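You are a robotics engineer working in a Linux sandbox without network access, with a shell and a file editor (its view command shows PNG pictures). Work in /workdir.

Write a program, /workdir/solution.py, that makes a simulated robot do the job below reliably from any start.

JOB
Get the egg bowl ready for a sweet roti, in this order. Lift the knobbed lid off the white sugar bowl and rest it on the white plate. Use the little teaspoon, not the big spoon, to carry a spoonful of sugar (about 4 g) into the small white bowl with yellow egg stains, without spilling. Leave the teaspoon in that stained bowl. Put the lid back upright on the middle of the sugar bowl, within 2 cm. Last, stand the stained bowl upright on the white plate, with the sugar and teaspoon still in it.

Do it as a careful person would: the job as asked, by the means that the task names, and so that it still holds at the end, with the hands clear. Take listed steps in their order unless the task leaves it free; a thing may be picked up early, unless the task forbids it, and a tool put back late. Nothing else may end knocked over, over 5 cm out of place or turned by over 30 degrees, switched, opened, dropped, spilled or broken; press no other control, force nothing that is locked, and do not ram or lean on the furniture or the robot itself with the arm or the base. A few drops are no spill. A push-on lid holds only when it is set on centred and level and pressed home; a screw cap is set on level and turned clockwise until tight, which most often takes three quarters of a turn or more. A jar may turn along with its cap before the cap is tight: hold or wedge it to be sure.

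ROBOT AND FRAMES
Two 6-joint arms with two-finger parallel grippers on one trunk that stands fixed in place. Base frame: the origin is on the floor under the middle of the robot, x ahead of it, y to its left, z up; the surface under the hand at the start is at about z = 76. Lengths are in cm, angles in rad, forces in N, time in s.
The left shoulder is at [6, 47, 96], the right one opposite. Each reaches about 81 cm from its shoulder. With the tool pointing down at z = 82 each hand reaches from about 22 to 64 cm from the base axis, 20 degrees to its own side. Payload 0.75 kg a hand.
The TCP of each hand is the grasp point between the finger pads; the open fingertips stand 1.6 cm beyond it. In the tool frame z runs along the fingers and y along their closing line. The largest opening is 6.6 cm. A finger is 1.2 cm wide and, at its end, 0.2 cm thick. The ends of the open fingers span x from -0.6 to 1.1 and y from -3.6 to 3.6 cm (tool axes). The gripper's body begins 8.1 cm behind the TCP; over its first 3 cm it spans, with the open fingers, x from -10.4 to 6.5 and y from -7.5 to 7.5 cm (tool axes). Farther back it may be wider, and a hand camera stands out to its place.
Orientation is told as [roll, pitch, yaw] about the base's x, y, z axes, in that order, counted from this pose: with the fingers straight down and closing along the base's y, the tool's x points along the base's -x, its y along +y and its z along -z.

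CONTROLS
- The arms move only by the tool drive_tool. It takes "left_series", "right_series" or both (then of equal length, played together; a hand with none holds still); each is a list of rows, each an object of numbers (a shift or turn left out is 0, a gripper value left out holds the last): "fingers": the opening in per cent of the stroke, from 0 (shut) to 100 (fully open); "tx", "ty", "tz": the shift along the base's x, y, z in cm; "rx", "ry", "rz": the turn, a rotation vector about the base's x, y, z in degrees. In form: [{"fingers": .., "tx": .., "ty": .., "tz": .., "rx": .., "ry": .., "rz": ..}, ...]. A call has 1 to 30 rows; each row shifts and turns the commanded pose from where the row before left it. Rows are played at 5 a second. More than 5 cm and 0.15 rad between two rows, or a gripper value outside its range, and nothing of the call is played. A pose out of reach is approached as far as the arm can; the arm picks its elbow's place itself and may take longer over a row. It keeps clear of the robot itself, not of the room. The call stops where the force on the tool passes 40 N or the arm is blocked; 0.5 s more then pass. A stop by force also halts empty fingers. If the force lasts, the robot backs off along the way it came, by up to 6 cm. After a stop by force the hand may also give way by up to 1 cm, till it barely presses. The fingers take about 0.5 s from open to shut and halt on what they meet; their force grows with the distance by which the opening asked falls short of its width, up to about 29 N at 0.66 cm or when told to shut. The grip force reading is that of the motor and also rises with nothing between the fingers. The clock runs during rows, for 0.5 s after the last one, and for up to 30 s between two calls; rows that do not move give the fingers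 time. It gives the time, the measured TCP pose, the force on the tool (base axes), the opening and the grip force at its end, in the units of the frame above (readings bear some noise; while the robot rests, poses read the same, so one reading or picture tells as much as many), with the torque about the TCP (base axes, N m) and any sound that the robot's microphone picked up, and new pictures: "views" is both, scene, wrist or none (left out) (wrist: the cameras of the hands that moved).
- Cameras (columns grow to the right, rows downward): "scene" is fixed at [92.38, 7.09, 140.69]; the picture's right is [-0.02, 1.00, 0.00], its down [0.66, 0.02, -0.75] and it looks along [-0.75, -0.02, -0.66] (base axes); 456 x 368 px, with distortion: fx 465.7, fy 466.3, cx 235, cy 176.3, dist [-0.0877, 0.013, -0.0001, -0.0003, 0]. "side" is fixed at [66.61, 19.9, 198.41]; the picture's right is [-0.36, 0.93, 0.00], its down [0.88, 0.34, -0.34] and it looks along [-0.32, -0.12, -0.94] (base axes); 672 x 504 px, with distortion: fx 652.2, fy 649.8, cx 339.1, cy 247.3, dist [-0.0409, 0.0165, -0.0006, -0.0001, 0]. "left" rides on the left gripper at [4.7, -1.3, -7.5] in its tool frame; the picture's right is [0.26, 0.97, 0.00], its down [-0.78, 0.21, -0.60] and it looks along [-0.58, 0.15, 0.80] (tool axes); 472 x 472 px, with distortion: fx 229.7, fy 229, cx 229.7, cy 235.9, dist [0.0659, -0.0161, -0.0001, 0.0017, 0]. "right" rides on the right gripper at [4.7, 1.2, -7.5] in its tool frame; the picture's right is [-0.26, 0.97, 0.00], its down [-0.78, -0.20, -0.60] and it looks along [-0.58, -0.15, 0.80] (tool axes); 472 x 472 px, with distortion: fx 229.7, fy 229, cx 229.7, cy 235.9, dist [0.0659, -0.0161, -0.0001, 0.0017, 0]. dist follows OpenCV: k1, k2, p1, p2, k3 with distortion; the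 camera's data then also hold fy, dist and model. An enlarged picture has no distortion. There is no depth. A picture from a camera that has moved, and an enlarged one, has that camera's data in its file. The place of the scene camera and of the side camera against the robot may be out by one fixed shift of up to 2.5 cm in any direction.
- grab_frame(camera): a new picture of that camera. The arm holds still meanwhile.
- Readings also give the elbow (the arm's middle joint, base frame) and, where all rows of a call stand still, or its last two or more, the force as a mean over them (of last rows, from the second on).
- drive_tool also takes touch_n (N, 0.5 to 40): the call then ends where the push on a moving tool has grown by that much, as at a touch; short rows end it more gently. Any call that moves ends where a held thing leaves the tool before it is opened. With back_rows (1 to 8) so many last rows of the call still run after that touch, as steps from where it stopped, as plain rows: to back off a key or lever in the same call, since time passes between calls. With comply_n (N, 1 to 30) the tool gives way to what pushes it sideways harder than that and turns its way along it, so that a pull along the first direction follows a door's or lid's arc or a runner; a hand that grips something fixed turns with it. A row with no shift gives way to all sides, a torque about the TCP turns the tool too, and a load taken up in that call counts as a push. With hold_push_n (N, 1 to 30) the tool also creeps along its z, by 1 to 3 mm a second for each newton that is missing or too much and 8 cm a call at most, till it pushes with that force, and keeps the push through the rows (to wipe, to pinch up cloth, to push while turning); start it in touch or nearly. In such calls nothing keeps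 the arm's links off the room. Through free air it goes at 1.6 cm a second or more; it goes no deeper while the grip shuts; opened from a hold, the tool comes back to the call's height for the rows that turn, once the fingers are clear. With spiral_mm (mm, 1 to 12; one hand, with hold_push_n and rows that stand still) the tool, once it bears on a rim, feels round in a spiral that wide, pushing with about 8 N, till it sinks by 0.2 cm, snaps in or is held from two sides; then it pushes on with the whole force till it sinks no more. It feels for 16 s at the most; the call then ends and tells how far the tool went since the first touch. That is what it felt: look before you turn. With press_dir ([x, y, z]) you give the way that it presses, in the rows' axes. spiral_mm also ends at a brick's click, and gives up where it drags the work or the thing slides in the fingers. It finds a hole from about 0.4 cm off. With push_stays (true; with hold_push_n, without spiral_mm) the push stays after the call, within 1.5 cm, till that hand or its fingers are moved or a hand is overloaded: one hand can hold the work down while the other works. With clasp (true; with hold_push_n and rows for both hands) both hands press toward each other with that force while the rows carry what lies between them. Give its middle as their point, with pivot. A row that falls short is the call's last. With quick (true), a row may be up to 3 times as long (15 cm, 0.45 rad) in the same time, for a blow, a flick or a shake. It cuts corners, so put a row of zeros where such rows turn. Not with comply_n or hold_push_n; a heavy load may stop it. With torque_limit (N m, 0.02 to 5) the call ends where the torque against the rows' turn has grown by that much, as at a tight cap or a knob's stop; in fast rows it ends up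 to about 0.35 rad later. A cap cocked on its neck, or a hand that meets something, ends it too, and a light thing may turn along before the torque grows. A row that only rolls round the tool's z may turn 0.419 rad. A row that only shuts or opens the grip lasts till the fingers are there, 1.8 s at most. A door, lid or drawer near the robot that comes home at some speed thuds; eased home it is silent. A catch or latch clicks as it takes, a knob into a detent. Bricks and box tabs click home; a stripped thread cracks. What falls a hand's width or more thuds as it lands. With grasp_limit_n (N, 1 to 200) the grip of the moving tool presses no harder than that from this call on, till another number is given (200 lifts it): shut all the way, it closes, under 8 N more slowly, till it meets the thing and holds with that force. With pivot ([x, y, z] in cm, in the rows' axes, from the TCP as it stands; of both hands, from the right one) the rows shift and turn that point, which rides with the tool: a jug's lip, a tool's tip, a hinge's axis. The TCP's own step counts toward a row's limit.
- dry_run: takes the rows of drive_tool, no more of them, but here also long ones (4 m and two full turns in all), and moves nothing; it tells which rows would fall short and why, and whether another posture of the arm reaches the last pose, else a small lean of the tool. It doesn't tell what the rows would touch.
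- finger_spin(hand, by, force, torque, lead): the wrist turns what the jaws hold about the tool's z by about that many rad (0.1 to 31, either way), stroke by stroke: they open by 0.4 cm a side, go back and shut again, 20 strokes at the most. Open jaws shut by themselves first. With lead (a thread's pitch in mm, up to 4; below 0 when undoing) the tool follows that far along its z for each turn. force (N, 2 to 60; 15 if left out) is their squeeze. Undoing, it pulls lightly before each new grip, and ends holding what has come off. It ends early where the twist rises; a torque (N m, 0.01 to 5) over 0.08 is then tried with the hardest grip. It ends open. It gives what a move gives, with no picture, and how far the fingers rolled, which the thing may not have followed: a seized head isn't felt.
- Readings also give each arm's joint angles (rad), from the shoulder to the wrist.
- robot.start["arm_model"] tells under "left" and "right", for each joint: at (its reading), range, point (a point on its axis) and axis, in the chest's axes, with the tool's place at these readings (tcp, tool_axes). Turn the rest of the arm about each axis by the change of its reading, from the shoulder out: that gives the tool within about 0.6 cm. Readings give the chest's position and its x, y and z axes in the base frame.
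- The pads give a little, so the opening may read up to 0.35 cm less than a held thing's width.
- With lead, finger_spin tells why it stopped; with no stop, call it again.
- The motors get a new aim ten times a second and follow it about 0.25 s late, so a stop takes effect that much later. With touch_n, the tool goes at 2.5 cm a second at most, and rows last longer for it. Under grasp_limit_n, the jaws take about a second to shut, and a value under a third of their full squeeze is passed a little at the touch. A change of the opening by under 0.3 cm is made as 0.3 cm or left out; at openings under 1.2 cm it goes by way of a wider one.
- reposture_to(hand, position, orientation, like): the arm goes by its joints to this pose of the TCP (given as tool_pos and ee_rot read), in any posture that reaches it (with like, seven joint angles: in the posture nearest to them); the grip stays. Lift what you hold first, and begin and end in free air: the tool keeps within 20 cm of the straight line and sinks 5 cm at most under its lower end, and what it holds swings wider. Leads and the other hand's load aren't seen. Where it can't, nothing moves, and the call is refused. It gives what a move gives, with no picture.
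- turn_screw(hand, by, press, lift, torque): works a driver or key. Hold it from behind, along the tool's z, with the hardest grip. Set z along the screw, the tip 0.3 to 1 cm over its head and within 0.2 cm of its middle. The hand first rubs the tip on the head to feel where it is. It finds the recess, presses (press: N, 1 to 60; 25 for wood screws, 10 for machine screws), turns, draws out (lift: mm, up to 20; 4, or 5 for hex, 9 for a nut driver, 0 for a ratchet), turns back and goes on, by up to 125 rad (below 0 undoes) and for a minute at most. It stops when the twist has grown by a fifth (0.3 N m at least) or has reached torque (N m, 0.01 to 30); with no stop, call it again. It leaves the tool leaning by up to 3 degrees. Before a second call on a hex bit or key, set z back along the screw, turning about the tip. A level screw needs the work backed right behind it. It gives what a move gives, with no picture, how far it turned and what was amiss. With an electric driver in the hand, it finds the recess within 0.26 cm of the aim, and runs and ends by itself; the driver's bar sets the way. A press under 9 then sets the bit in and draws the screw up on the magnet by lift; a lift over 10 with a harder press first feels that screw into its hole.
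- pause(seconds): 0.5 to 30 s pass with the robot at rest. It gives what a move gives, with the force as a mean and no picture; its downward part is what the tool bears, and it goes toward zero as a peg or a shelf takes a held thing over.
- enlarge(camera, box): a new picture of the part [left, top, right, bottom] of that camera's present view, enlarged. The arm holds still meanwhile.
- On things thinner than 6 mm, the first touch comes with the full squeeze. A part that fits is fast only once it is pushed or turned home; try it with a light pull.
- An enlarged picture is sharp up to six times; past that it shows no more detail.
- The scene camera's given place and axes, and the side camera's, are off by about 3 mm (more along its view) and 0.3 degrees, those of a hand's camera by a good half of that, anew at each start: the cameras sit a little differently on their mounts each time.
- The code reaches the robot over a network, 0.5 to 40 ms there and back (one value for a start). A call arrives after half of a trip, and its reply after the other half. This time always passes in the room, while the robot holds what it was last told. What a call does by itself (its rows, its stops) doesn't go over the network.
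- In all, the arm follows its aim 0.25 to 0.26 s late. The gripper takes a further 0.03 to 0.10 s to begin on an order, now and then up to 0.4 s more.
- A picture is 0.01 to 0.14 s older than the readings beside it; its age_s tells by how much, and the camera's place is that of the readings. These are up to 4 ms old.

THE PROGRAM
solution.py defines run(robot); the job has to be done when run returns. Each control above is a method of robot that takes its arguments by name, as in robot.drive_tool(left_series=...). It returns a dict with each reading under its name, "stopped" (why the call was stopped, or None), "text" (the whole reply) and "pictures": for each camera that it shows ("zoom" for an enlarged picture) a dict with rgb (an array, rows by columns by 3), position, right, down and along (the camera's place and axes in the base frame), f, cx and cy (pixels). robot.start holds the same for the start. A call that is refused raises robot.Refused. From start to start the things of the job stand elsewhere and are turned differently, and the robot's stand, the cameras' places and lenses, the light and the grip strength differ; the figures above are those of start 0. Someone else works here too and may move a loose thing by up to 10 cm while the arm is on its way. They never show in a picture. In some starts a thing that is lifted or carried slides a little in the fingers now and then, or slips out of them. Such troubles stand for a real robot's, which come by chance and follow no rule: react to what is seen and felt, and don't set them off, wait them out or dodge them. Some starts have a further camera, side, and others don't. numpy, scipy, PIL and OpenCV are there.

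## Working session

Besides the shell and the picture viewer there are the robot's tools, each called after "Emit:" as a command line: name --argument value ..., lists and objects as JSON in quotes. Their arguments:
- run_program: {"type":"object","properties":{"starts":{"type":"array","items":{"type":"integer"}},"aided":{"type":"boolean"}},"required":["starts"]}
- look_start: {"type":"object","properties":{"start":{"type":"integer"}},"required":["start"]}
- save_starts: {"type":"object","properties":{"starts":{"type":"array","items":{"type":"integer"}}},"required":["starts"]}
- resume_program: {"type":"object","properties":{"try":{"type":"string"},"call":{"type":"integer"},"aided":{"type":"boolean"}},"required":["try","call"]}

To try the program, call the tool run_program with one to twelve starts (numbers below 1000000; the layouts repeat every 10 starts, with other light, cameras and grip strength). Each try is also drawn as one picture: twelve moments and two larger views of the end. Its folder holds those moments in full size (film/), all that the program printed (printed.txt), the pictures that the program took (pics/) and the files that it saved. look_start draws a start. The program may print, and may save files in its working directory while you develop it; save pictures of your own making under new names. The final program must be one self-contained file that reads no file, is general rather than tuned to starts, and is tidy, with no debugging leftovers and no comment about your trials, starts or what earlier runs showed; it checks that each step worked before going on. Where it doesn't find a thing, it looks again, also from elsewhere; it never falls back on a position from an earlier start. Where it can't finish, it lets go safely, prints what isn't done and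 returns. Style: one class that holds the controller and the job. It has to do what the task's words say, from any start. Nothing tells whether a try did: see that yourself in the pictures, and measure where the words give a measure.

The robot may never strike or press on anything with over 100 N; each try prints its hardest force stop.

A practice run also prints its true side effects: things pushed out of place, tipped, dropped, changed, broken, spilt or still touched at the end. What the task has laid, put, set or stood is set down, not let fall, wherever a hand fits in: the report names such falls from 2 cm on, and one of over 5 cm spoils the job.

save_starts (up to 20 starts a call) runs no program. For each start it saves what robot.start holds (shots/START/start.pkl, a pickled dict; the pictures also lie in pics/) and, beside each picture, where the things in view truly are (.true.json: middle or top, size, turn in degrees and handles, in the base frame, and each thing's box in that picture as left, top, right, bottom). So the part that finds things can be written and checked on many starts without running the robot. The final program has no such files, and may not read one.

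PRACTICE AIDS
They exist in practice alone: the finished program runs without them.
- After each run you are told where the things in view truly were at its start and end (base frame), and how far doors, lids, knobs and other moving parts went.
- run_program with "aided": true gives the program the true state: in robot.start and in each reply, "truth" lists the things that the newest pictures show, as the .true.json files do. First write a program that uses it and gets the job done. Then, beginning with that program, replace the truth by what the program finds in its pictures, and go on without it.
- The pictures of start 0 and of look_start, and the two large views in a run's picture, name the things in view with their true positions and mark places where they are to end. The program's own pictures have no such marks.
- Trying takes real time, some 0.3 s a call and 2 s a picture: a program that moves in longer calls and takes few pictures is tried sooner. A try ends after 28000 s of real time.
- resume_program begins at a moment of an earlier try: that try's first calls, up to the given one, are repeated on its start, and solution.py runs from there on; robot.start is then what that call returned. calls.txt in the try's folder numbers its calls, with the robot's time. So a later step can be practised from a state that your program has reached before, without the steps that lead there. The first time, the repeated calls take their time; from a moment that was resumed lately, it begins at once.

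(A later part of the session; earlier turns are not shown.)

```bash
cd /workdir && cat dev.py off.py lg.sh sp.sh t5.py; cat mont.py lm.sh; ls runs | tail -30
```

```text
import sys; sys.path.insert(0,'/workdir')
import core, pickle, time, json, traceback
from core import *
NAME={'pot':'sugar bowl','bowl':'small white bowl','plate':'used plate','spoon':'teaspoon','lid':'sugar bowl lid'}
MID={'pot':3.25,'bowl':3.05,'plate':1,'spoon':.7,'lid':7.6}
def overlay(job,view,names=None,scale=1):
    names=names or list(job.things); im=cv2.resize(view.image[...,::-1].astype(np.uint8),None,fx=scale,fy=scale,interpolation=cv2.INTER_CUBIC)
    if not names: return im
    line=job.outline(view,names,job.mean)
    if len(line.pixels):
        gap,worth,sight=job.find_edges(view,line,2)
        for u,g,w,s in zip(line.pixels,gap,worth,sight):
            if np.abs(u).max()<3000: cv2.circle(im,tuple(np.round(((u+.5)*scale-.5)*16).astype(int)),13,(255,0,0) if not s else (0,160,0) if w>.5 and abs(g)<1.2 else (0,0,255),-1,cv2.LINE_AA,4)
    return im
def fmt(a,n=2): return str([round(float(x),n) for x in np.ravel(a)]).replace(' ','')
class Dev(SweetRoti):
    depth=0; calls=0
    def __init__(s,robot,state=None):
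        core.print=lambda *a:s.log("PRINT",*a); s.logf=open("log.txt","w"); s.npic=0; s.truth={}; s.lastfit=None
        if state:
            base=pickle.load(open('/workdir/shots/0/start.pkl','rb'))
            robot.start=dict(robot.start); robot.start.setdefault('arm_model',base['arm_model']); robot.start['pictures']={}
        super().__init__(robot); s.note_truth(robot.start)
        if state: s.load(state)
    def log(s,*a): print('%6.1f'%s.now['t']+' '*s.depth,*a,file=s.logf,flush=True)
    def note_truth(s,o):
        for t in o.get('truth') or []: s.truth[t['name']]=t
    def errs(s):
        o=''
        for t in s.now.get('truth') or []:
            for n in s.things:
                if NAME[n]==t['name']: o+=' %s%s%s'%(n,fmt(s.where(n,(0,0,MID[n]))-t['centre'],1),'t%d/%d'%(round(np.degrees(np.arccos(min(1,s.frame(n)[2,2])))),t['tilt']) if t['tilt'] or s.frame(n)[2,2]<.9995 else '')
        return o
    def save(s,view,tag,names=None):
        s.npic+=1; cv2.imwrite('o%03d_%s.jpg'%(s.npic,tag),overlay(s,view,names,1.3 if view.camera in HANDS else 1))
    def view(s,camera,picture):
        v=super().view(camera,picture); v.truth=getattr(s,'lasttruth',None); return v
    def fit(s,view,names):
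        f=s.lastfit=super().fit(view,names); s.fits=getattr(s,'fits',[])+[f]; return f
    def observe(s,view):
        s.fits=[]; r=super().observe(view); s.save(view,view.camera); f=s.fits[0] if s.fits else None
        s.log('obs',s.npic,view.camera,' '.join('%s%s %.2f/%d'%('' if n in r else '-',n,f.match[n],f.points[n]) for n in f.match if f.points[n]>0) if f else '','st %.1f'%f.strain if f else '','|'+s.errs())
        return r
    def find(s,view,name,anywhere=False):
        s.fits=[]; r=super().find(view,name,anywhere); s.save(view,'find_'+name)
        s.log('FIND',s.npic,view.camera,name,r,' '.join('%.2f/%.1f'%(f.match[name],f.sight[name]) for f in s.fits if f),fmt(s.foot(name),1) if r else '',s.things[name].holder if r else '')
        return r
    def is_teaspoon(s,view,place,score,match):
        r=super().is_teaspoon(view,place,score,match); s.log('  teaspoon',r,'%.2f+%.2f'%(score,match),fmt(place[:3,3],1)); return r
    def go(s,hand,keys,*a,**k):
        t0=s.now['t']; super().go(hand,keys,*a,**k); g=s.forward(hand,keys[-1]); t=s.tool(hand)
        s.log('go',hand[0],fmt(g[:3,3],1),'err',fmt(t[:3,3]-g[:3,3]),'F',fmt(s.now[hand+'_wrist_force'],0),'w',s.now[hand+'_gripper_width'],'dt %.0f'%(s.now['t']-t0))
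    def grip(s,hand,*a):
        w=super().grip(hand,*a); s.log('grip',hand[0],round(a[0],1),w); return w
    KEEP=('arms','things','mean','cov','grips','table_points','sugar')
    def dump(s,tag):
        d={k:getattr(s,k) for k in s.KEEP}
        d['fixed']=[SimpleNamespace(**{k:v for k,v in vars(w).items() if k in('camera','placed','focal','centre','dist')},shape=w.clear.shape) for w in s.fixed]
        pickle.dump(d,open('state_%s.pkl'%tag,'wb')); s.log('DUMP',tag)
    def load(s,f):
        for k,v in pickle.load(open(f,'rb')).items(): setattr(s,k,v)
        for w in s.fixed: w.clear=np.ones(w.shape)
def traced(name,dump=False):
    def f(s,*a,**k):
        s.log('>',name,*[fmt(x,1) if isinstance(x,np.ndarray) else fmt([y for y in x.args if not isinstance(y,str)]) if isinstance(x,partial) else x for x in a])
        if dump: s.nd=getattr(s,'nd',0)+1; s.dump('%02d%s'%(s.nd,name))
        s.depth+=1
        try: return getattr(SweetRoti,name)(s,*a,**k)
        except Setback as e:
            if not getattr(e,'told',0): e.told=1; s.log('SETBACK',name,e)
            raise
        finally: s.depth-=1
    setattr(Dev,name,f)
for n in('pick','set_down','take_spoon','turn_spoon','lay_spoon','sight_in','regroup','put_aside','lower_and_open','check_result'):
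    if hasattr(SweetRoti,n): traced(n)
for n in('move','add_sugar','scoop','pour'): traced(n,True)
from dev import *
from PIL import Image
class Fake:
    def __init__(s,n=0): s.start=pickle.load(open('/workdir/shots/%d/start.pkl'%n,'rb'))
def offline(state=None,n=0):
    import os; c=os.getcwd(); os.chdir('/tmp'); j=Dev(Fake(n),state and '/workdir/'+state); os.chdir(c); return j
def pic(f):
    p=json.load(open(f.replace('.png','.json'))); p['rgb']=np.array(Image.open(f).convert('RGB')); return p
#!/bin/bash
# lg.sh run_glob [from_time] [to_time] [grep -v pattern]: compact log
f=$(ls -d /workdir/runs/$1* | tail -1)/log.txt
awk -v a=${2:-0} -v b=${3:-9999} '$1>=a && $1<=b' $f | grep -v -E "${4:-DUMP}" | sed -E 's/ +/ /g; s/-0\.0([],])/0\1/g; s/0\.0([],])/0\1/g; s/([-,[ ])0\./\1./g' | cut -c1-${W:-170}
#!/bin/bash
# like lg.sh, only the error of one thing ($K, default spoon)
K=${K:-spoon}; O=$(echo "plate lid pot bowl spoon" | tr ' ' '\n' | grep -v $K | paste -sd'|')
W=400 /workdir/lg.sh "$1" $2 $3 "${4:-DUMP|sight_in|grip . 6.6|teaspoon True}" | sed -E "s/ ($O)\[[^]]*\](t[0-9/]*)?//g" | cut -c1-150
from t2 import *
for k in map(int,sys.argv[1].split(',')):
   o=['k%d tea  '%k,'   false','   big  ']; t0=time.time()
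   for n in range(20,32):
    D,T=load(n); j=offline(None,0); j.save=lambda *a:None; j.log=lambda *a:None; c=np.array(T['teaspoon']['centre']); cb=np.array(T['sugar bowl']['centre'])+[12.4,6.2,0]; yaw=T['teaspoon']['yaw']
    for nm in('bowl','pot','plate'): j.put(nm,shift(*T[NAME[nm]]['centre'][:2],TABLE),[.1,.1,.01,0,0,0])
    j.put('lid',j.frame('pot'),[.05,.05,0,0,0,0],'pot')
    v=mkview(j,D[k%2 if k<4 else k]); j.observe(v); v=mkview(j,D[k])
    j.put('spoon',np.eye(4),[.4,.4,.01,0,0,.05])
    P=j.scan(v,'spoon',np.eye(4),WORK_MIDDLE,36)
    t=[(s,p) for s,p in P if np.linalg.norm(p[:2,3]-c[:2])<5 and abs(wrap(bearing(p[:,0])-np.radians(yaw)))<.3]; f=[(s,p) for s,p in P if np.linalg.norm(p[:2,3]-c[:2])>=8 and np.linalg.norm(p[:2,3]-cb[:2])>=8]; b=[(s,p) for s,p in P if np.linalg.norm(p[:2,3]-cb[:2])<8]
    def m(s,p,big=True):
        j.put('spoon',p,[.4,.4,.01,0,0,.05]); ft=j.fit(v,['spoon']); B=j.scan(v,'spoon',BIG_SPOON,np.r_[p[:2,3],TABLE],3) if big else []
        mt=ft.match['spoon'] if ft else 0; mb=0
        for _,q in B[:2]:
            j.put('spoon',q,[.6,.4,.01,0,0,.05]); fb=j.fit(v,['spoon']); mb=max(mb,fb.match['spoon'] if fb else 0)
        return s,mt,mb-mt if B else 0
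    g=lambda r:' %3.0f+%2.0f(%3.0f)'%tuple(100*np.array(r))
    for i,r in enumerate((m(*t[0]) if t else (0,0,0),max([m(*x,False) for x in f[:4]],key=sum),max([m(*x) for x in b[:2]],key=lambda r:r[0]+r[1],default=(0,0,0)))): o[i]+=g(r)
   print('\n'.join(o),'%.0fs'%(time.time()-t0),flush=True)
import sys
from PIL import Image, ImageDraw
def mont(files,out,cols=4,W=480,H=None,label=True):
    ims=[Image.open(f).convert('RGB') for f in files]
    H=H or int(W*max(i.height/i.width for i in ims))
    rows=(len(ims)+cols-1)//cols
    m=Image.new('RGB',(W*cols,H*rows))
    for k,im in enumerate(ims):
        s=min(W/im.width,H/im.height); im=im.resize((int(im.width*s),int(im.height*s)),Image.LANCZOS)
        if label: ImageDraw.Draw(im).text((3,3),files[k].split('/')[-1],fill=(255,255,0))
        m.paste(im,((k%cols)*W,(k//cols)*H))
    m.save(out)
if __name__=='__main__':
    mont(sys.argv[4:],sys.argv[1],int(sys.argv[2]),int(sys.argv[3]))
#!/bin/bash
# lm.sh rundir first last [cols] [W]: montage of overlays
python3 /workdir/mont.py /workdir/pics/a.png ${4:-5} ${5:-380} $(ls $1/o*.jpg | sed -n "$2,$3p")
010_start13
010_start4
011_start6
012_start6
013_start6
014_start6
015_start6
016_start20
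016_start21
016_start22
016_start23
016_start24
016_start25
016_start26
016_start27
016_start28
016_start29
016_start30
016_start31
017_start6
018_start0
018_start1
018_start2
018_start3
018_start4
018_start5
018_start6
018_start7
018_start8
018_start9
```

```bash
cd /workdir && sed -n 686,702p core.py
```

```text
            pixels = swept(points[some])
            tangents = unit(swept(points[some] + .1 * along[some])[0] - pixels[0])
            return -np.einsum("oypk,ypk->oy", sample(view.wide_edges, pixels), doubled(tangents)) / pixels.shape[2]
        return rate

    def steel_rating(self, view, base, middle):
        """Rates places by how much a spoon there would be glinting steel with bare table on both sides."""
        scale = view.focal[0] / max(np.linalg.norm(self.eye(view)[:3, 3] - middle), 15)
        grey = view.image.mean(2)
        ground = cv2.medianBlur(grey.astype(np.uint8), int(2.8 * scale) * 2 + 1).astype(np.float32)
        fine, coarse = (cv2.GaussianBlur(grey, (0, 0), max(.6, .06 * scale) + more) for more in (0, .25 * scale))
        glint, contrast = (np.clip(cv2.GaussianBlur(image, (0, 0), max(.5, .12 * scale)), 0, 1) for image in (
            np.abs(fine - coarse) / (.06 * ground + 4), np.minimum(np.abs(grey - ground) / (.2 * ground + 12), 1)))
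        neutral = np.clip(2 - np.ptp(view.smooth, axis=2) / (.2 * view.smooth.max(2) + 8), 0, 1) * view.clear
        for name in self.things.keys() & self.shapes.keys():
            seen = apply(inverse(self.eye(view)) @ self.frame(name, view.reading), self.surfaces[name][::5] * 1.04)
            if seen[:, 2].min() > 2:
```

```bash
cd /workdir && grep -n -E "take_spoon|SETBACK|> " runs/018_start2/log.txt | cut -c1-120 | head -50
```

```text
15:  10.1 > move lid plate
19:  10.1  > pick left lid [0.8] 0.0
20:  10.1   > sight_in left
32:  33.9  > set_down left plate
48:  61.9 > add_sugar
51:  61.9  > take_spoon
53:  61.9   > pick right spoon [-2.8,0.73]
55:  66.9    > sight_in right
72:  92.3    SETBACK pick the fingers missed the teaspoon
73:  92.3 > regroup
82: 105.9 > add_sugar
85: 105.9  > take_spoon
87: 105.9   > pick right spoon [-2.8,0.73]
88: 105.9    > sight_in right
102: 129.1    SETBACK pick the fingers missed the teaspoon
103: 129.1 > regroup
112: 142.5 > add_sugar
115: 142.5  > take_spoon
117: 142.5   > pick right spoon [-2.8,0.73]
118: 142.5    > sight_in right
130: 172.4  > scoop
144: 210.3  > pour
152: 228.3   > lay_spoon 1.511642171824138 -55.0
166: 247.3 > move lid pot
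170: 247.3  > pick left lid [0.8] 0.0
172: 253.8   > sight_in left
183: 269.1  > set_down left pot
199: 294.4 > move bowl plate
203: 294.4  > pick left bowl [0.31,1.57,0.0] 1.5707963267948966
204: 294.4   > sight_in left
214: 309.1  > set_down left plate
232: 337.8 > check_result
239: 342.2  > move lid pot
243: 342.2  > move bowl plate
```

```bash
cd /workdir && ./sp.sh 018_start2 60 175; grep -n -i -E "stop|force" runs/018_start2/calls.txt | head
```

```text
 61.0 go l [34.2,27.1,86.9] err [-.02,-.07,.05] F [5.0,-3.0,-12.0] w 3.12 dt 2
 61.9 obs 20 left -bowl .00/7 lid .74/78 plate .84/45 st .9 | spoon[.1,.5,0]
 61.9 obs 21 scene -bowl .99/3 lid .84/109 plate .95/78 st .7 | spoon[.2,.5,0]
 61.9 obs 22 scene -bowl .98/10 lid .83/109 plate .95/78 st .4 | spoon[.2,.5,0]
 61.9 obs 23 scene bowl .96/113 lid .82/109 pot .87/154 plate .96/68 spoon .55/119 st .4 | spoon[.2,.5,0]
 61.9 > add_sugar
 61.9 obs 24 scene bowl .95/113 pot .82/155 spoon .53/119 st .8 | spoon[.2,.5,0]
 61.9 > take_spoon
 61.9 obs 25 scene bowl .95/113 pot .83/156 spoon .53/120 st .6 | spoon[.2,.5,0]
 61.9 > pick right spoon [-2.8,.73]
 66.9 go l [25.0,38.0,102.0] err [-.07,-.16,.01] F [1.0,-3.0,-10] w 6.6 dt 5
 71.3 go r [31.8,-13.3,97.5] err [.09,.14,0] F [-10,-13.0,-3.0] w 6.6 dt 4
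 71.3 obs 26 right bowl .84/125 pot .81/155 plate .97/22 spoon .64/140 st .9 | spoon[.1,.5,0]
 75.7 go r [33.3,-16.4,87.9] err [.07,.07,.09] F [11.0,8.0,-6.0] w 6.6 dt 4
 75.7 obs 27 right bowl .61/56 lid .54/120 pot .84/98 plate .63/138 spoon .62/116 st .9 | spoon[.1,.5,0]
 77.4 grip r 2.6 2.61
 80.1 go r [33.2,-17.1,80.7] err [.09,-.08,-.04] F [3.0,2.0,6.0] w 2.61 dt 3
 80.1 obs 28 right -lid .28/46 -pot .74/5 plate .58/43 spoon .51/133 st 1.3 | spoon[.1,.5,0]
 80.1 obs 29 scene -bowl .98/7 lid .83/109 plate .95/78 st .3 | spoon[.1,.5,0]
 82.3 go r [33.3,-15.4,78.8] err [.15,-.02,.08] F [-8.0,-7.0,7.0] w 2.61 dt 2
 82.3 obs 30 right -lid .33/37 plate .73/39 spoon .56/136 st 1.1 | spoon[.1,.5,0]
 84.9 go r [33.4,-14.4,77.5] err [.28,-.04,.3] F [-11.0,-13.0,18.0] w 2.64 dt 3
 85.7 grip r 0 1.83
 86.9 grip r 2.6 2.64
 89.0 go r [33.3,-16.7,80.3] err [.09,-.11,.45] F [9.0,8.0,-10] w 2.64 dt 2
 90.5 go r [35.0,-15.7,87.8] err [-.02,-.08,.48] F [4.0,4.0,-10] w 2.64 dt 2
 92.3 SETBACK pick the fingers missed the teaspoon
 92.3 > regroup
 97.9 go r [34.5,-18.3,90.6] err [.03,-.13,.42] F [12.0,9.0,-7.0] w 6.6 dt 2
 99.4 go r [34.2,-18.1,97.9] err [-.16,-.05,.38] F [2.0,4.0,-8.0] w 6.6 dt 2
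 105.9 go r [25.0,-38.0,102.0] err [.18,-.06,.59] F [2.0,0,-9.0] w 6.6 dt 5
 105.9 obs 31 scene bowl .95/113 lid .82/109 pot .85/155 plate .96/68 spoon .48/119 st .3 | spoon[0,.4,0]
 105.9 > add_sugar
 105.9 obs 32 scene bowl .95/113 pot .86/154 spoon .55/119 st .6 | spoon[0,.4,0]
 105.9 > take_spoon
 105.9 obs 33 scene bowl .95/113 pot .86/154 spoon .54/119 st .5 | spoon[0,.4,0]
 105.9 > pick right spoon [-2.8,.73]
 110.7 go r [33.2,-16.4,87.9] err [.02,-.18,.46] F [-1.0,-2.0,4.0] w 6.6 dt 5
 110.7 obs 34 right bowl .62/58 lid .50/122 pot .85/88 plate .67/139 spoon .63/116 st 1.2 | spoon[0,.4,0]
 112.4 grip r 2.6 2.61
 116.5 go r [33.2,-17.1,80.7] err [0,0,.3] F [-8.0,-7.0,6.0] w 2.61 dt 4
 116.5 obs 35 right -lid .32/51 -pot .95/4 plate .61/39 spoon .53/138 st .6 | spoon[0,.4,0]
 119.7 go r [33.3,-15.4,78.8] err [0,-.06,.13] F [-8.0,-6.0,6.0] w 2.61 dt 3
 119.7 obs 36 right -lid .32/37 plate .68/42 spoon .61/141 st .9 | spoon[0,.4,0]
 122.5 go r [33.4,-14.4,77.5] err [.2,-.15,.31] F [-13.0,-15.0,17.0] w 2.64 dt 3
 123.3 grip r 0 1.56
 124.5 grip r 2.6 2.52
 126.6 go r [33.4,-16.9,80.4] err [.04,-.24,.54] F [9.0,9.0,-11.0] w 2.55 dt 2
 128.1 go r [35.0,-16.0,87.9] err [-.09,-.09,.64] F [6.0,4.0,-8.0] w 2.55 dt 2
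 129.1 SETBACK pick the fingers missed the teaspoon
 129.1 > regroup
 132.5 grip r 6.5 6.54
 134.6 go r [34.5,-18.6,91.0] err [.14,-.19,.54] F [11.0,8.0,-7.0] w 6.54 dt 2
 136.2 go r [34.2,-18.5,98.4] err [-.01,-.17,.52] F [1.0,2.0,-10] w 6.54 dt 2
 142.5 go r [25.0,-38.0,102.0] err [.36,.15,.87] F [1.0,2.0,-10] w 6.54 dt 5
 142.5 obs 37 scene bowl .95/113 lid .81/109 pot .85/155 plate .95/69 spoon .48/119 st .2 | spoon[0,.3,0]
 142.5 > add_sugar
 142.5 obs 38 scene bowl .95/113 pot .87/154 spoon .54/120 st .4 | spoon[0,.3,0]
 142.5 > take_spoon
 142.5 obs 39 scene bowl .95/113 pot .86/154 spoon .55/120 st .3 | spoon[0,.3,0]
 142.5 > pick right spoon [-2.8,.73]
 147.1 go r [33.2,-16.4,87.9] err [.11,-.36,.53] F [0,-1.0,5.0] w 6.54 dt 5
 147.1 obs 40 right bowl .63/61 lid .51/122 pot .85/97 plate .67/140 spoon .53/116 st 1.2 | spoon[0,.3,0]
 148.9 grip r 2.6 2.55
 157.8 go r [33.2,-17.1,80.7] err [.35,-.34,.38] F [0,2.0,5.0] w 2.55 dt 9
 157.8 obs 41 right -lid .31/51 -pot .03/1 plate .55/41 spoon .49/130 st .3 | spoon[0,.3,0]
 165.5 go r [33.3,-15.4,78.8] err [.37,-.12,.58] F [-2.0,-3.0,6.0] w 2.55 dt 8
 165.5 obs 42 right -lid .23/38 plate .66/40 spoon .56/130 st .8 | spoon[0,.3,0]
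 165.5 obs 43 scene -bowl .97/7 lid .83/109 plate .94/78 st .2 | spoon[0,.3,0]
 168.9 go r [33.4,-14.4,77.5] err [.35,-.16,.49] F [-9.0,-7.0,8.0] w 2.55 dt 3
 170.2 grip r 0 .66
 172.4 go r [33.7,-14.6,81.9] err [.33,-.35,.26] F [9.0,5.0,-11.0] w .66 dt 2
 172.4 > scoop
 172.4 obs 44 scene bowl .96/113 pot .88/155 spoon .62/149 st .8 | spoon[-.1,.4,-.1]t1/2
```

```bash
cd /workdir && ./sp.sh 018_start3 0 215 "DUMP|sight_in|grip . 6.6|go l|left" | head -120
```

```text
 9.6 go r [25.0,-38.0,102.0] err [.15,.01,-.04] F [10,6.0,6.0] w 6.6 dt 5
 9.6 obs 1 scene |
 9.6 FIND 2 scene bowl True .80/0.8 .39/1.0 .44/1.0 .45/1.0 [48.6,-2.2,76.0] None
 9.6 obs 3 scene bowl .79/113 st .2 |
 9.6 FIND 4 scene pot True .78/1.0 .35/1.0 .38/1.0 .36/1.0 [42.5,-15.4,76.0] None
 9.6 obs 5 scene bowl .78/113 lid .77/93 pot .76/68 st .4 |
 9.6 FIND 6 scene plate True .98/1.0 .98/1.0 .27/1.0 .98/1.0 [41.6,21.8,76.0] None
 9.6 obs 7 scene bowl .78/112 lid .83/69 pot .70/44 plate .99/36 st .8 |
 9.6 teaspoon False .31+0.57 [35.6,1.1,76.0]
 9.6 teaspoon False .31+0.53 [37.3,3.4,76.0]
 9.6 FIND 8 scene spoon False .43/1.0 .40/1.0 .57/1.0 .53/1.0 
 9.6 obs 9 side bowl .94/48 lid .78/90 pot .90/125 plate .98/27 st 1.8 |
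 9.6 teaspoon False .34+0.58 [34.4,0,76.0]
 9.6 teaspoon False .29+0.57 [35.3,1.4,76.0]
 9.6 teaspoon False .24+0.63 [31.6,-3.1,76.0]
 9.6 FIND 10 side spoon False .58/1.0 .57/1.0 .39/1.0 .63/1.0 
 9.6 obs 11 scene bowl .73/113 lid .88/93 pot .78/67 st .5 |
 9.6 teaspoon False .21+0.52 [32.7,-2.3,76.0]
 9.6 FIND 12 scene spoon False .52/1.0 .44/1.0 .35/1.0 .21/1.0 
 9.6 obs 13 side bowl .96/33 lid .81/97 pot .93/132 st .7 |
 9.6 teaspoon False .20+0.67 [31.6,-3.4,76.0]
 9.6 FIND 14 side spoon False .67/0.9 .18/1.0 .19/1.0 .17/1.0 
 9.6 obs 15 scene -bowl .98/14 plate .96/74 st .6 |
 9.6 teaspoon False .29+0.61 [35.9,1.7,76.0]
 9.6 FIND 16 scene spoon False .45/1.0 .31/1.0 .61/0.8 .30/1.0 
 9.6 obs 17 side bowl .98/27 plate .96/72 st .4 |
 9.6 teaspoon False .25+0.52 [35.6,2.9,76.0]
 9.6 FIND 18 side spoon False .30/0.9 .52/0.8 .19/1.0 .28/1.0 
 9.6 obs 19 scene bowl .76/113 lid .84/94 pot .79/67 -plate .99/6 st .5 |
 9.6 teaspoon True .49+0.49 [33.3,-2.0,76.0]
 9.6 FIND 20 scene spoon True .49/1.0 .49/1.0 .47/1.0 .39/1.0 .26/1.0 .43/1.0 [33.5,-1.3,76.0] None
 9.6 obs 21 scene bowl .80/114 lid .83/93 pot .73/67 plate .99/74 spoon .49/147 st .3 | spoon[.8,.6,0]
 9.6 > move lid plate
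 9.6 obs 22 scene plate .97/74 spoon .57/76 st .4 | spoon[.8,.6,0]
 9.6 obs 23 scene bowl .77/113 lid .88/93 pot .73/65 spoon .46/147 st .3 | spoon[.8,.6,0]
 32.1 grip l 4.0 4.01
 40.3 grip l 0 1.87
 62.6 grip l 3.2 3.17
 67.8 obs 31 scene -lid .38/106 plate .97/74 spoon .57/76 st .4 | spoon[1.0,.6,0]
 67.8 obs 32 scene -lid .36/106 plate .96/75 spoon .50/98 st .4 | spoon[1.0,.6,0]
 67.8 FIND 33 scene lid True .72/1.0 .70/1.0 .00/0.0 .23/1.0 .86/1.0 .88/1.0 .69/1.0 [42.5,21.9,77.1] plate
 67.8 obs 34 scene bowl .78/116 lid .86/111 pot .83/146 plate .99/75 spoon .44/147 st .5 | spoon[1.0,.6,0]
 67.8 > add_sugar
 67.8 obs 35 scene bowl .76/113 lid .88/48 pot .79/100 plate .99/31 spoon .47/147 st .7 | spoon[1.0,.6,0]
 67.8 > take_spoon
 67.8 obs 36 scene bowl .76/113 lid .89/48 pot .80/100 plate .99/31 spoon .48/147 st .6 | spoon[.9,.5,0]
 67.8 > turn_spoon
 76.6 obs 38 scene bowl .75/113 lid .89/49 pot .81/98 plate .99/31 spoon .48/147 st .5 | spoon[1.0,.5,0]
 78.3 grip l 2.6 2.57
 80.1 obs 40 scene bowl .75/113 lid .89/48 pot .82/97 plate .99/31 spoon .49/147 st .5 | spoon[1.0,.5,0]
 81.6 obs 42 scene bowl .76/113 lid .92/47 pot .83/98 plate .99/31 -spoon .33/147 st .4 | spoon[1.0,.5,0]
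 81.6 FIND 43 scene spoon True .34/1.0 .33/1.0 .30/1.0 .21/1.0 .55/1.0 .65/1.0 [46.1,-12.1,81.7] pot
 81.6 SETBACK pick the teaspoon is not where it was
 81.6 > regroup
 85.7 grip l 2.6 2.57
 98.0 obs 44 scene bowl .78/116 lid .85/111 pot .84/142 plate .99/74 spoon .65/67 st .4 | spoon[13.1,-10.6,5.5]t48/0
 98.0 > add_sugar
 98.0 obs 45 scene bowl .78/113 pot .86/141 spoon .60/72 st .4 | spoon[13.1,-10.5,5.5]t48/0
 98.0 > take_spoon
 98.0 obs 46 scene bowl .79/113 pot .86/142 spoon .61/74 st .3 | spoon[13.1,-10.5,5.5]t48/0
 98.0 > pick right spoon [-2.8,.73]
 102.9 go r [40.9,-17.2,97.5] err [.05,-.04,.11] F [-13.0,-12.0,-3.0] w 6.6 dt 5
 102.9 obs 47 right bowl .77/70 pot .53/205 -spoon .19/140 st 1.6 | spoon[13.3,-10.4,5.5]t48/0
 109.5 go r [46.9,-11.3,96.5] err [-.25,.06,-.06] F [-18.0,-15.0,-4.0] w 6.6 dt 7
 109.5 obs 48 right bowl .96/42 pot .88/182 -spoon .19/151 st 1.7 | spoon[13.5,-10.4,5.5]t48/0
 109.5 obs 49 scene bowl .79/115 pot .86/142 spoon .61/74 st .3 | spoon[13.4,-10.4,5.5]t48/0
 111.6 grip r 2.6 2.59
 113.3 go r [46.9,-11.4,89.5] err [.11,.03,.09] F [1.0,2.0,6.0] w 2.59 dt 2
 113.3 obs 50 right bowl .80/36 pot .78/68 -spoon .19/135 st 1.4 | spoon[13.5,-10.3,5.5]t48/0
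 113.3 obs 51 scene bowl .78/115 pot .86/138 spoon .60/75 st .3 | spoon[13.5,-10.3,5.5]t48/0
 115.3 go r [47.2,-11.1,87.0] err [.1,-.1,.01] F [2.0,2.0,6.0] w 2.59 dt 2
 115.3 obs 52 right bowl .78/30 pot .80/53 -spoon .18/142 st 1.6 | spoon[13.6,-10.3,5.5]t48/0
 115.3 obs 53 scene bowl .79/114 pot .86/128 spoon .57/75 st .2 | spoon[13.6,-10.3,5.5]t48/0
 117.5 go r [47.3,-10.9,85.3] err [.02,0,.06] F [3.0,2.0,6.0] w 2.59 dt 2
 118.8 grip r 0 .0
 120.2 grip r 2.6 2.59
 121.5 go r [47.0,-11.2,88.6] err [0,.09,-.11] F [0,1.0,-9.0] w 2.59 dt 1
 123.0 go r [45.5,-12.4,95.1] err [-.06,-.19,-.24] F [2.0,1.0,-7.0] w 2.59 dt 2
 124.8 SETBACK pick the fingers missed the teaspoon
 124.8 > regroup
 135.4 go r [25.0,-38.0,102.0] err [-.04,-.01,.06] F [10,6.0,3.0] w 6.6 dt 8
 135.4 obs 54 scene bowl .79/115 lid .86/110 pot .85/139 plate .98/75 spoon .58/73 st .3 | spoon[13.6,-10.3,5.5]t48/0
 135.4 > add_sugar
 135.4 obs 55 scene bowl .79/114 pot .89/139 spoon .60/74 st .2 | spoon[13.6,-10.3,5.5]t48/0
 135.4 > take_spoon
 135.4 obs 56 scene bowl .79/114 pot .89/140 spoon .61/75 st .2 | spoon[13.6,-10.3,5.5]t48/0
 135.4 > pick right spoon [-2.8,.73]
 142.5 go r [47.1,-11.2,96.5] err [.15,.22,.23] F [-19.0,-16.0,-5.0] w 6.6 dt 7
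 142.5 obs 57 right bowl .97/45 pot .86/177 -spoon .20/151 st .8 | spoon[13.6,-10.3,5.5]t48/0
 142.5 obs 58 scene bowl .79/114 pot .89/139 spoon .62/76 st .2 | spoon[13.6,-10.3,5.5]t48/0
 144.4 grip r 2.6 2.59
 146.3 go r [47.1,-11.3,89.5] err [.01,.07,.12] F [3.0,3.0,5.0] w 2.59 dt 2
 146.3 obs 59 right bowl .87/34 pot .79/69 -spoon .19/137 st .9 | spoon[13.6,-10.3,5.5]t48/0
 146.3 obs 60 scene bowl .79/114 pot .86/138 spoon .62/77 st .2 | spoon[13.6,-10.3,5.5]t48/0
 148.2 go r [47.3,-11.0,87.0] err [.02,-.02,.05] F [3.0,2.0,6.0] w 2.59 dt 2
 148.2 obs 61 right bowl .83/30 pot .82/53 -spoon .15/139 st 1.4 | spoon[13.7,-10.3,5.5]t48/0
 148.2 obs 62 scene bowl .78/114 pot .84/128 spoon .61/77 st .2 | spoon[13.7,-10.3,5.5]t48/0
 150.5 go r [47.4,-10.9,85.3] err [-.03,.03,-.09] F [3.0,2.0,6.0] w 2.59 dt 2
 151.9 grip r 0 .0
 153.2 grip r 2.6 2.59
 154.5 go r [47.0,-11.2,88.4] err [.06,.2,-.15] F [-1.0,1.0,-8.0] w 2.59 dt 1
 156.0 go r [45.6,-12.2,94.9] err [-.02,-.02,-.16] F [9.0,8.0,-4.0] w 2.59 dt 2
 157.8 SETBACK pick the fingers missed the teaspoon
 157.8 > regroup
 168.3 go r [25.0,-38.0,102.0] err [-.07,-.1,-.1] F [10,6.0,3.0] w 6.6 dt 8
 168.3 obs 63 scene bowl .79/114 lid .86/110 pot .85/138 plate .98/75 spoon .61/75 st .2 | spoon[13.7,-10.3,5.5]t48/0
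 168.3 > add_sugar
 168.3 obs 64 scene bowl .79/114 pot .90/138 spoon .62/76 st .2 | spoon[13.7,-10.3,5.5]t48/0
 168.3 > take_spoon
 168.3 obs 65 scene bowl .79/114 pot .89/138 spoon .62/75 st .2 | spoon[13.7,-10.3,5.5]t48/0
 168.3 > pick right spoon [-2.8,.73]
 175.3 go r [47.2,-11.2,96.5] err [.11,.33,.09] F [-19.0,-17.0,-6.0] w 6.6 dt 7
 175.3 obs 66 right bowl .98/46 pot .87/183 -spoon .19/151 st .6 | spoon[13.7,-10.3,5.5]t48/0
 175.3 obs 67 scene bowl .79/114 pot .90/139 spoon .62/75 st .1 | spoon[13.7,-10.3,5.5]t48/0
 177.2 grip r 2.6 2.59
 179.2 go r [47.1,-11.3,89.5] err [.07,-.06,.06] F [2.0,3.0,6.0] w 2.59 dt 2
 179.2 obs 68 right bowl .93/34 pot .69/67 -spoon .18/145 st .5 | spoon[13.7,-10.2,5.5]t48/0
 179.2 obs 69 scene bowl .79/114 pot .86/138 spoon .62/76 st .1 | spoon[13.7,-10.2,5.5]t48/0
 180.9 go r [47.3,-11.0,87.0] err [-.02,.1,.04] F [4.0,2.0,6.0] w 2.59 dt 2
 180.9 obs 70 right bowl .79/29 pot .83/54 -spoon .16/135 st .9 | spoon[13.7,-10.2,5.5]t48/0
```

```bash
cd /workdir && mkdir -p pics && python3 mont.py pics/a.png 3 600 runs/018_start3/o021* runs/018_start3/o037* runs/018_start3/o039* runs/018_start3/o041* runs/018_start3/o014* runs/018_start3/o042*; grep -E "obs (37|39|41) " runs/018_start3/log.txt | cut -c1-150
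```

```text
  76.6     obs 37 left bowl 0.78/52 -pot 0.94/13 -spoon 0.33/140 st 1.0 | lid[0.7,-0.1,0.4] plate[0.3,-0.2,0.0] spoon[1.0,0.5,-0.0] pot[0.3,-0.2,0.1] 
  80.1     obs 39 left -bowl 0.21/4 -spoon 0.35/123 st 1.4 | lid[0.7,-0.1,0.4] plate[0.3,-0.2,0.0] spoon[1.0,0.5,0.0] pot[0.3,-0.2,0.1] bowl[0.3,-0.1,
  81.6     obs 41 left -spoon 0.31/117 st 0.4 | lid[0.7,-0.1,0.4] plate[0.3,-0.2,0.0] spoon[1.0,0.5,0.0] pot[0.3,-0.2,0.1] bowl[0.3,-0.1,-0.1]
```

View /workdir/pics/a.png

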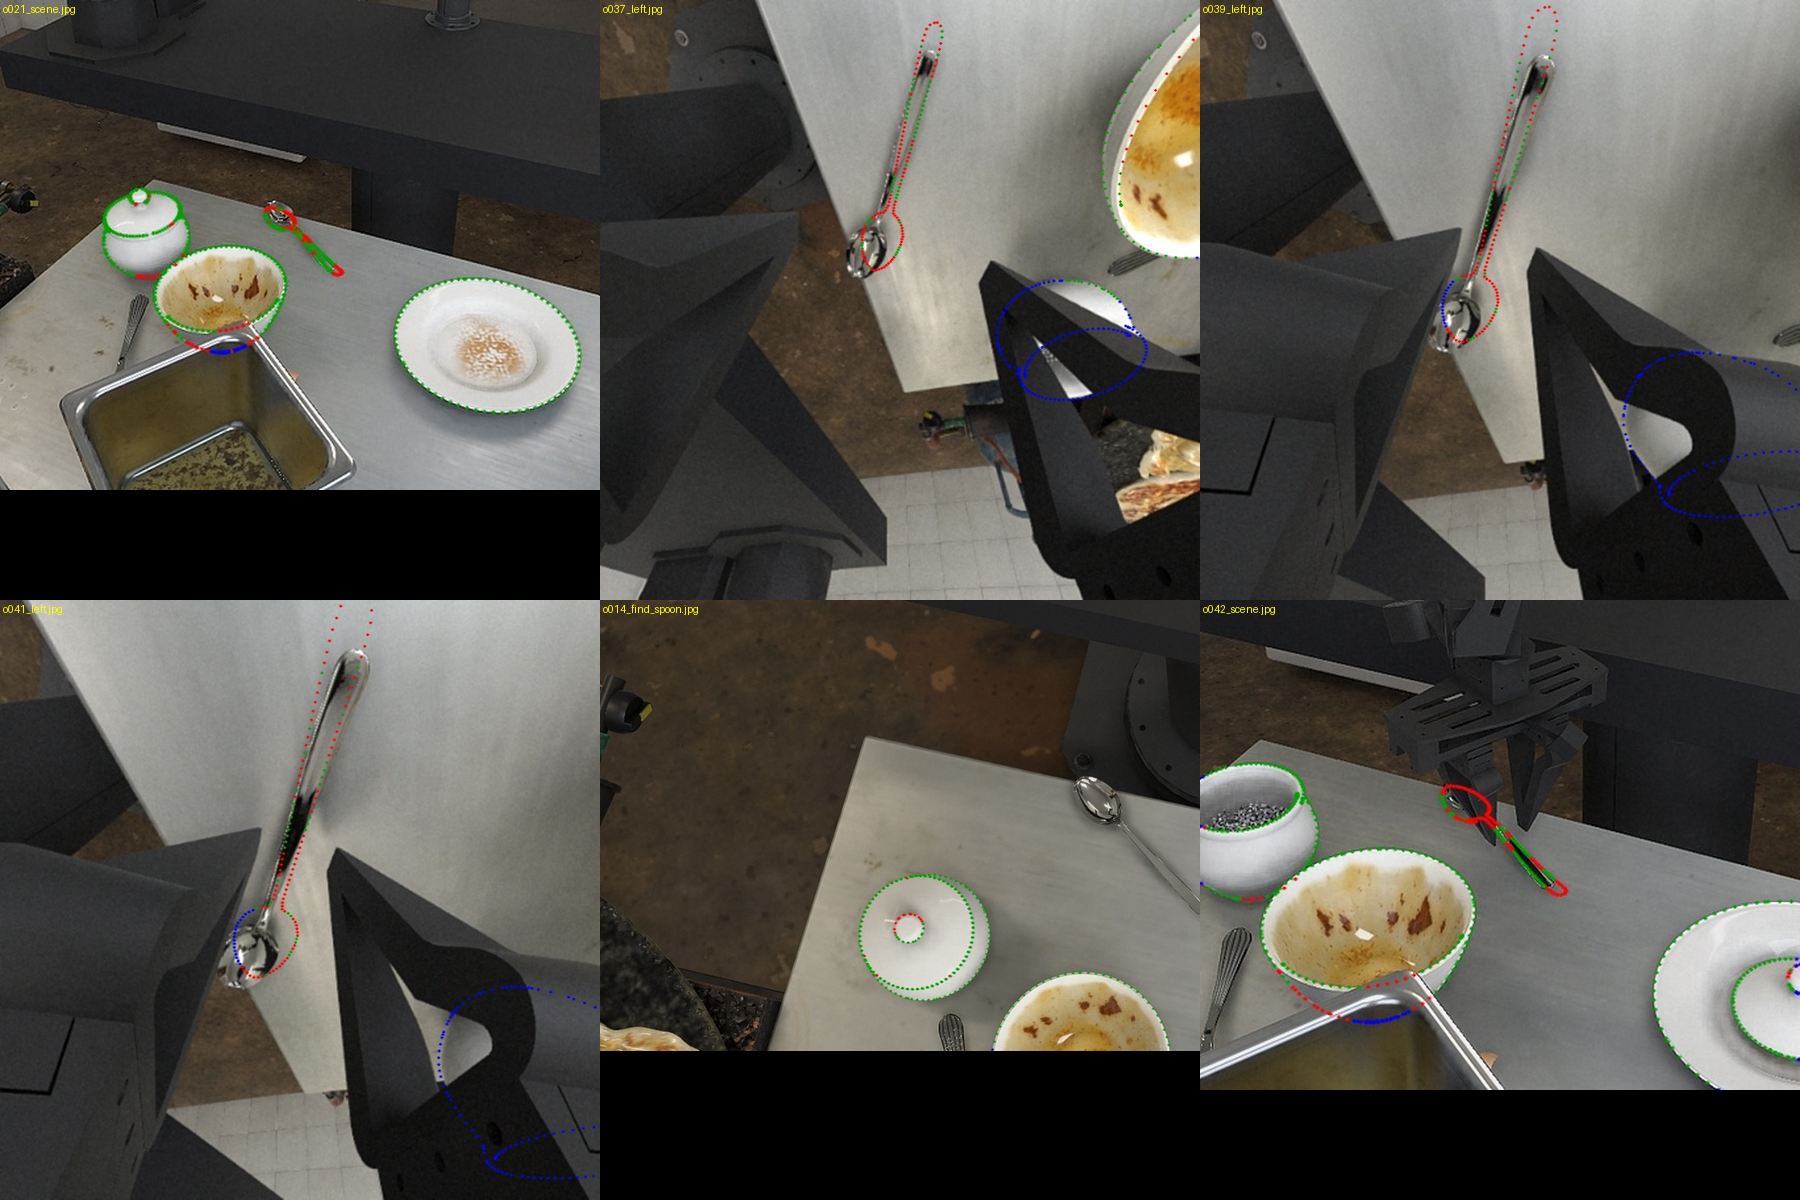

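```bash
cd /workdir && t=$(grep lay_spoon runs/018_start5/log.txt | head -1 | awk '{print $1}'); ./sp.sh 018_start5 $t $(python3 -c "print($t+45)") | head -50
```

```text
 164.6 go r [48.5,-2.7,85.6] err [.04,.08,.08] F [10,14.0,-10] w .65 dt 10
 164.6 > lay_spoon 1.557170425211842 -55.0
 164.6 obs 46 right bowl .68/36 -pot .69/4 spoon .51/36 st 1.8 | spoon[.3,-.1,0]t80/80
 164.6 obs 47 scene bowl .87/96 pot .65/144 plate .98/25 -spoon .32/155 st .8 | spoon[.3,0,0]t80/80
 164.6 obs 48 side bowl .90/75 pot .71/77 spoon .54/155 st 1.3 | spoon[.4,-.1,0]t80/80
 170.2 go r [48.7,-3.0,85.6] err [-.1,.04,-.11] F [-12.0,-17.0,2.0] w .65 dt 6
 171.5 go r [48.7,-3.0,84.6] err [-.07,-.02,-.12] F [1.0,5.0,5.0] w .65 dt 1
 172.9 grip r 2.0 1.94
 174.8 go r [46.6,-3.8,87.1] err [.07,-.11,.23] F [12.0,16.0,-6.0] w 1.94 dt 2
 176.2 go r [47.0,-5.1,93.7] err [-.11,.01,.03] F [6.0,9.0,-5.0] w 1.94 dt 1
 177.3 obs 49 right bowl .59/82 lid .63/121 pot .79/49 plate .96/102 spoon .47/153 st 3.1 | spoon[.6,.4,0]t36/43
 177.3 obs 50 scene bowl .88/115 lid .78/47 pot .78/164 plate .99/35 -spoon .27/153 st .9 | spoon[.6,.4,0]t36/43
 177.3 teaspoon False .50+0.49 [55.5,-4.0,76.0]
 177.3 teaspoon False .50+0.50 [56.9,-3.2,76.0]
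 177.3 FIND 51 scene spoon False .49/1.0 .60/1.0 .50/1.0 .60/1.0 .32/1.0 .29/1.0 .38/1.0 .31/1.0 
 177.3 obs 52 side bowl .90/75 pot .69/153 spoon .52/140 st 1.7 | spoon[.5,.2,.1]t37/43
 177.3 obs 53 scene bowl .86/115 lid .75/106 pot .84/165 plate .98/76 -spoon .25/153 st .5 | spoon[.5,.2,.1]t37/43
 177.3 obs 54 scene bowl .89/115 lid .80/47 pot .77/165 plate .99/35 -spoon .21/153 st .7 | spoon[.6,.2,.1]t37/43
 177.3 teaspoon False .49+0.51 [55.8,-3.9,76.0]
 177.3 teaspoon False .47+0.46 [54.0,-4.7,76.0]
 177.3 teaspoon False .47+0.52 [57.2,-3.0,76.0]
 177.3 FIND 55 scene spoon False .51/1.0 .64/1.0 .46/1.0 .52/1.0 .64/1.0 .30/1.0 .36/1.0 .28/1.0 
 177.3 obs 56 side bowl .90/75 pot .69/156 spoon .55/140 st .8 | spoon[.6,.2,.2]t37/43
 177.3 > move lid pot
 177.3 obs 57 scene bowl .88/103 pot .76/165 -spoon .20/153 st .8 | spoon[.6,.2,.2]t37/43
 177.3 obs 58 scene bowl .95/28 lid .71/106 plate .97/76 st .4 | spoon[.6,.2,.2]t37/43
 177.3 > pick left lid [.8] .0
 187.0 go r [25.0,-38.0,102.0] err [-.02,.01,.02] F [10,5.0,3.0] w 6.61 dt 10
 190.6 go l [37.9,33.2,90.3] err [-.05,.04,.03] F [0,0,9.0] w 6.61 dt 4
 190.6 obs 59 left bowl .59/31 lid .72/65 plate .74/37 spoon .43/30 st 1.0 | spoon[.6,.2,.2]t37/43
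 192.3 grip l 4.0 4.0
 195.6 go l [37.3,33.4,83.0] err [-.03,-.08,-.03] F [2.0,-1.0,10] w 4.0 dt 3
 195.6 obs 60 left -bowl .24/4 lid .66/102 plate .75/45 st 1.3 | spoon[.6,.2,.2]t37/43
 198.9 go l [39.0,32.7,81.2] err [.03,-.01,0] F [4.0,-1.0,9.0] w 4.0 dt 3
 198.9 obs 61 left lid .66/112 plate .66/29 st .6 | spoon[.6,.2,.2]t37/43
 202.3 go l [39.9,32.3,80.2] err [-.02,-.04,.03] F [4.0,-4.0,-1.0] w 4.0 dt 3
 203.7 grip l 0 1.64
 203.7 > set_down left pot
```

```bash
cd /workdir && python3 mont.py pics/a.png 3 640 runs/018_start5/o047* runs/018_start5/o048* runs/018_start5/o049* runs/018_start5/o050* runs/018_start5/o052* runs/018_start5/o054*
```

```text
(no output)
```

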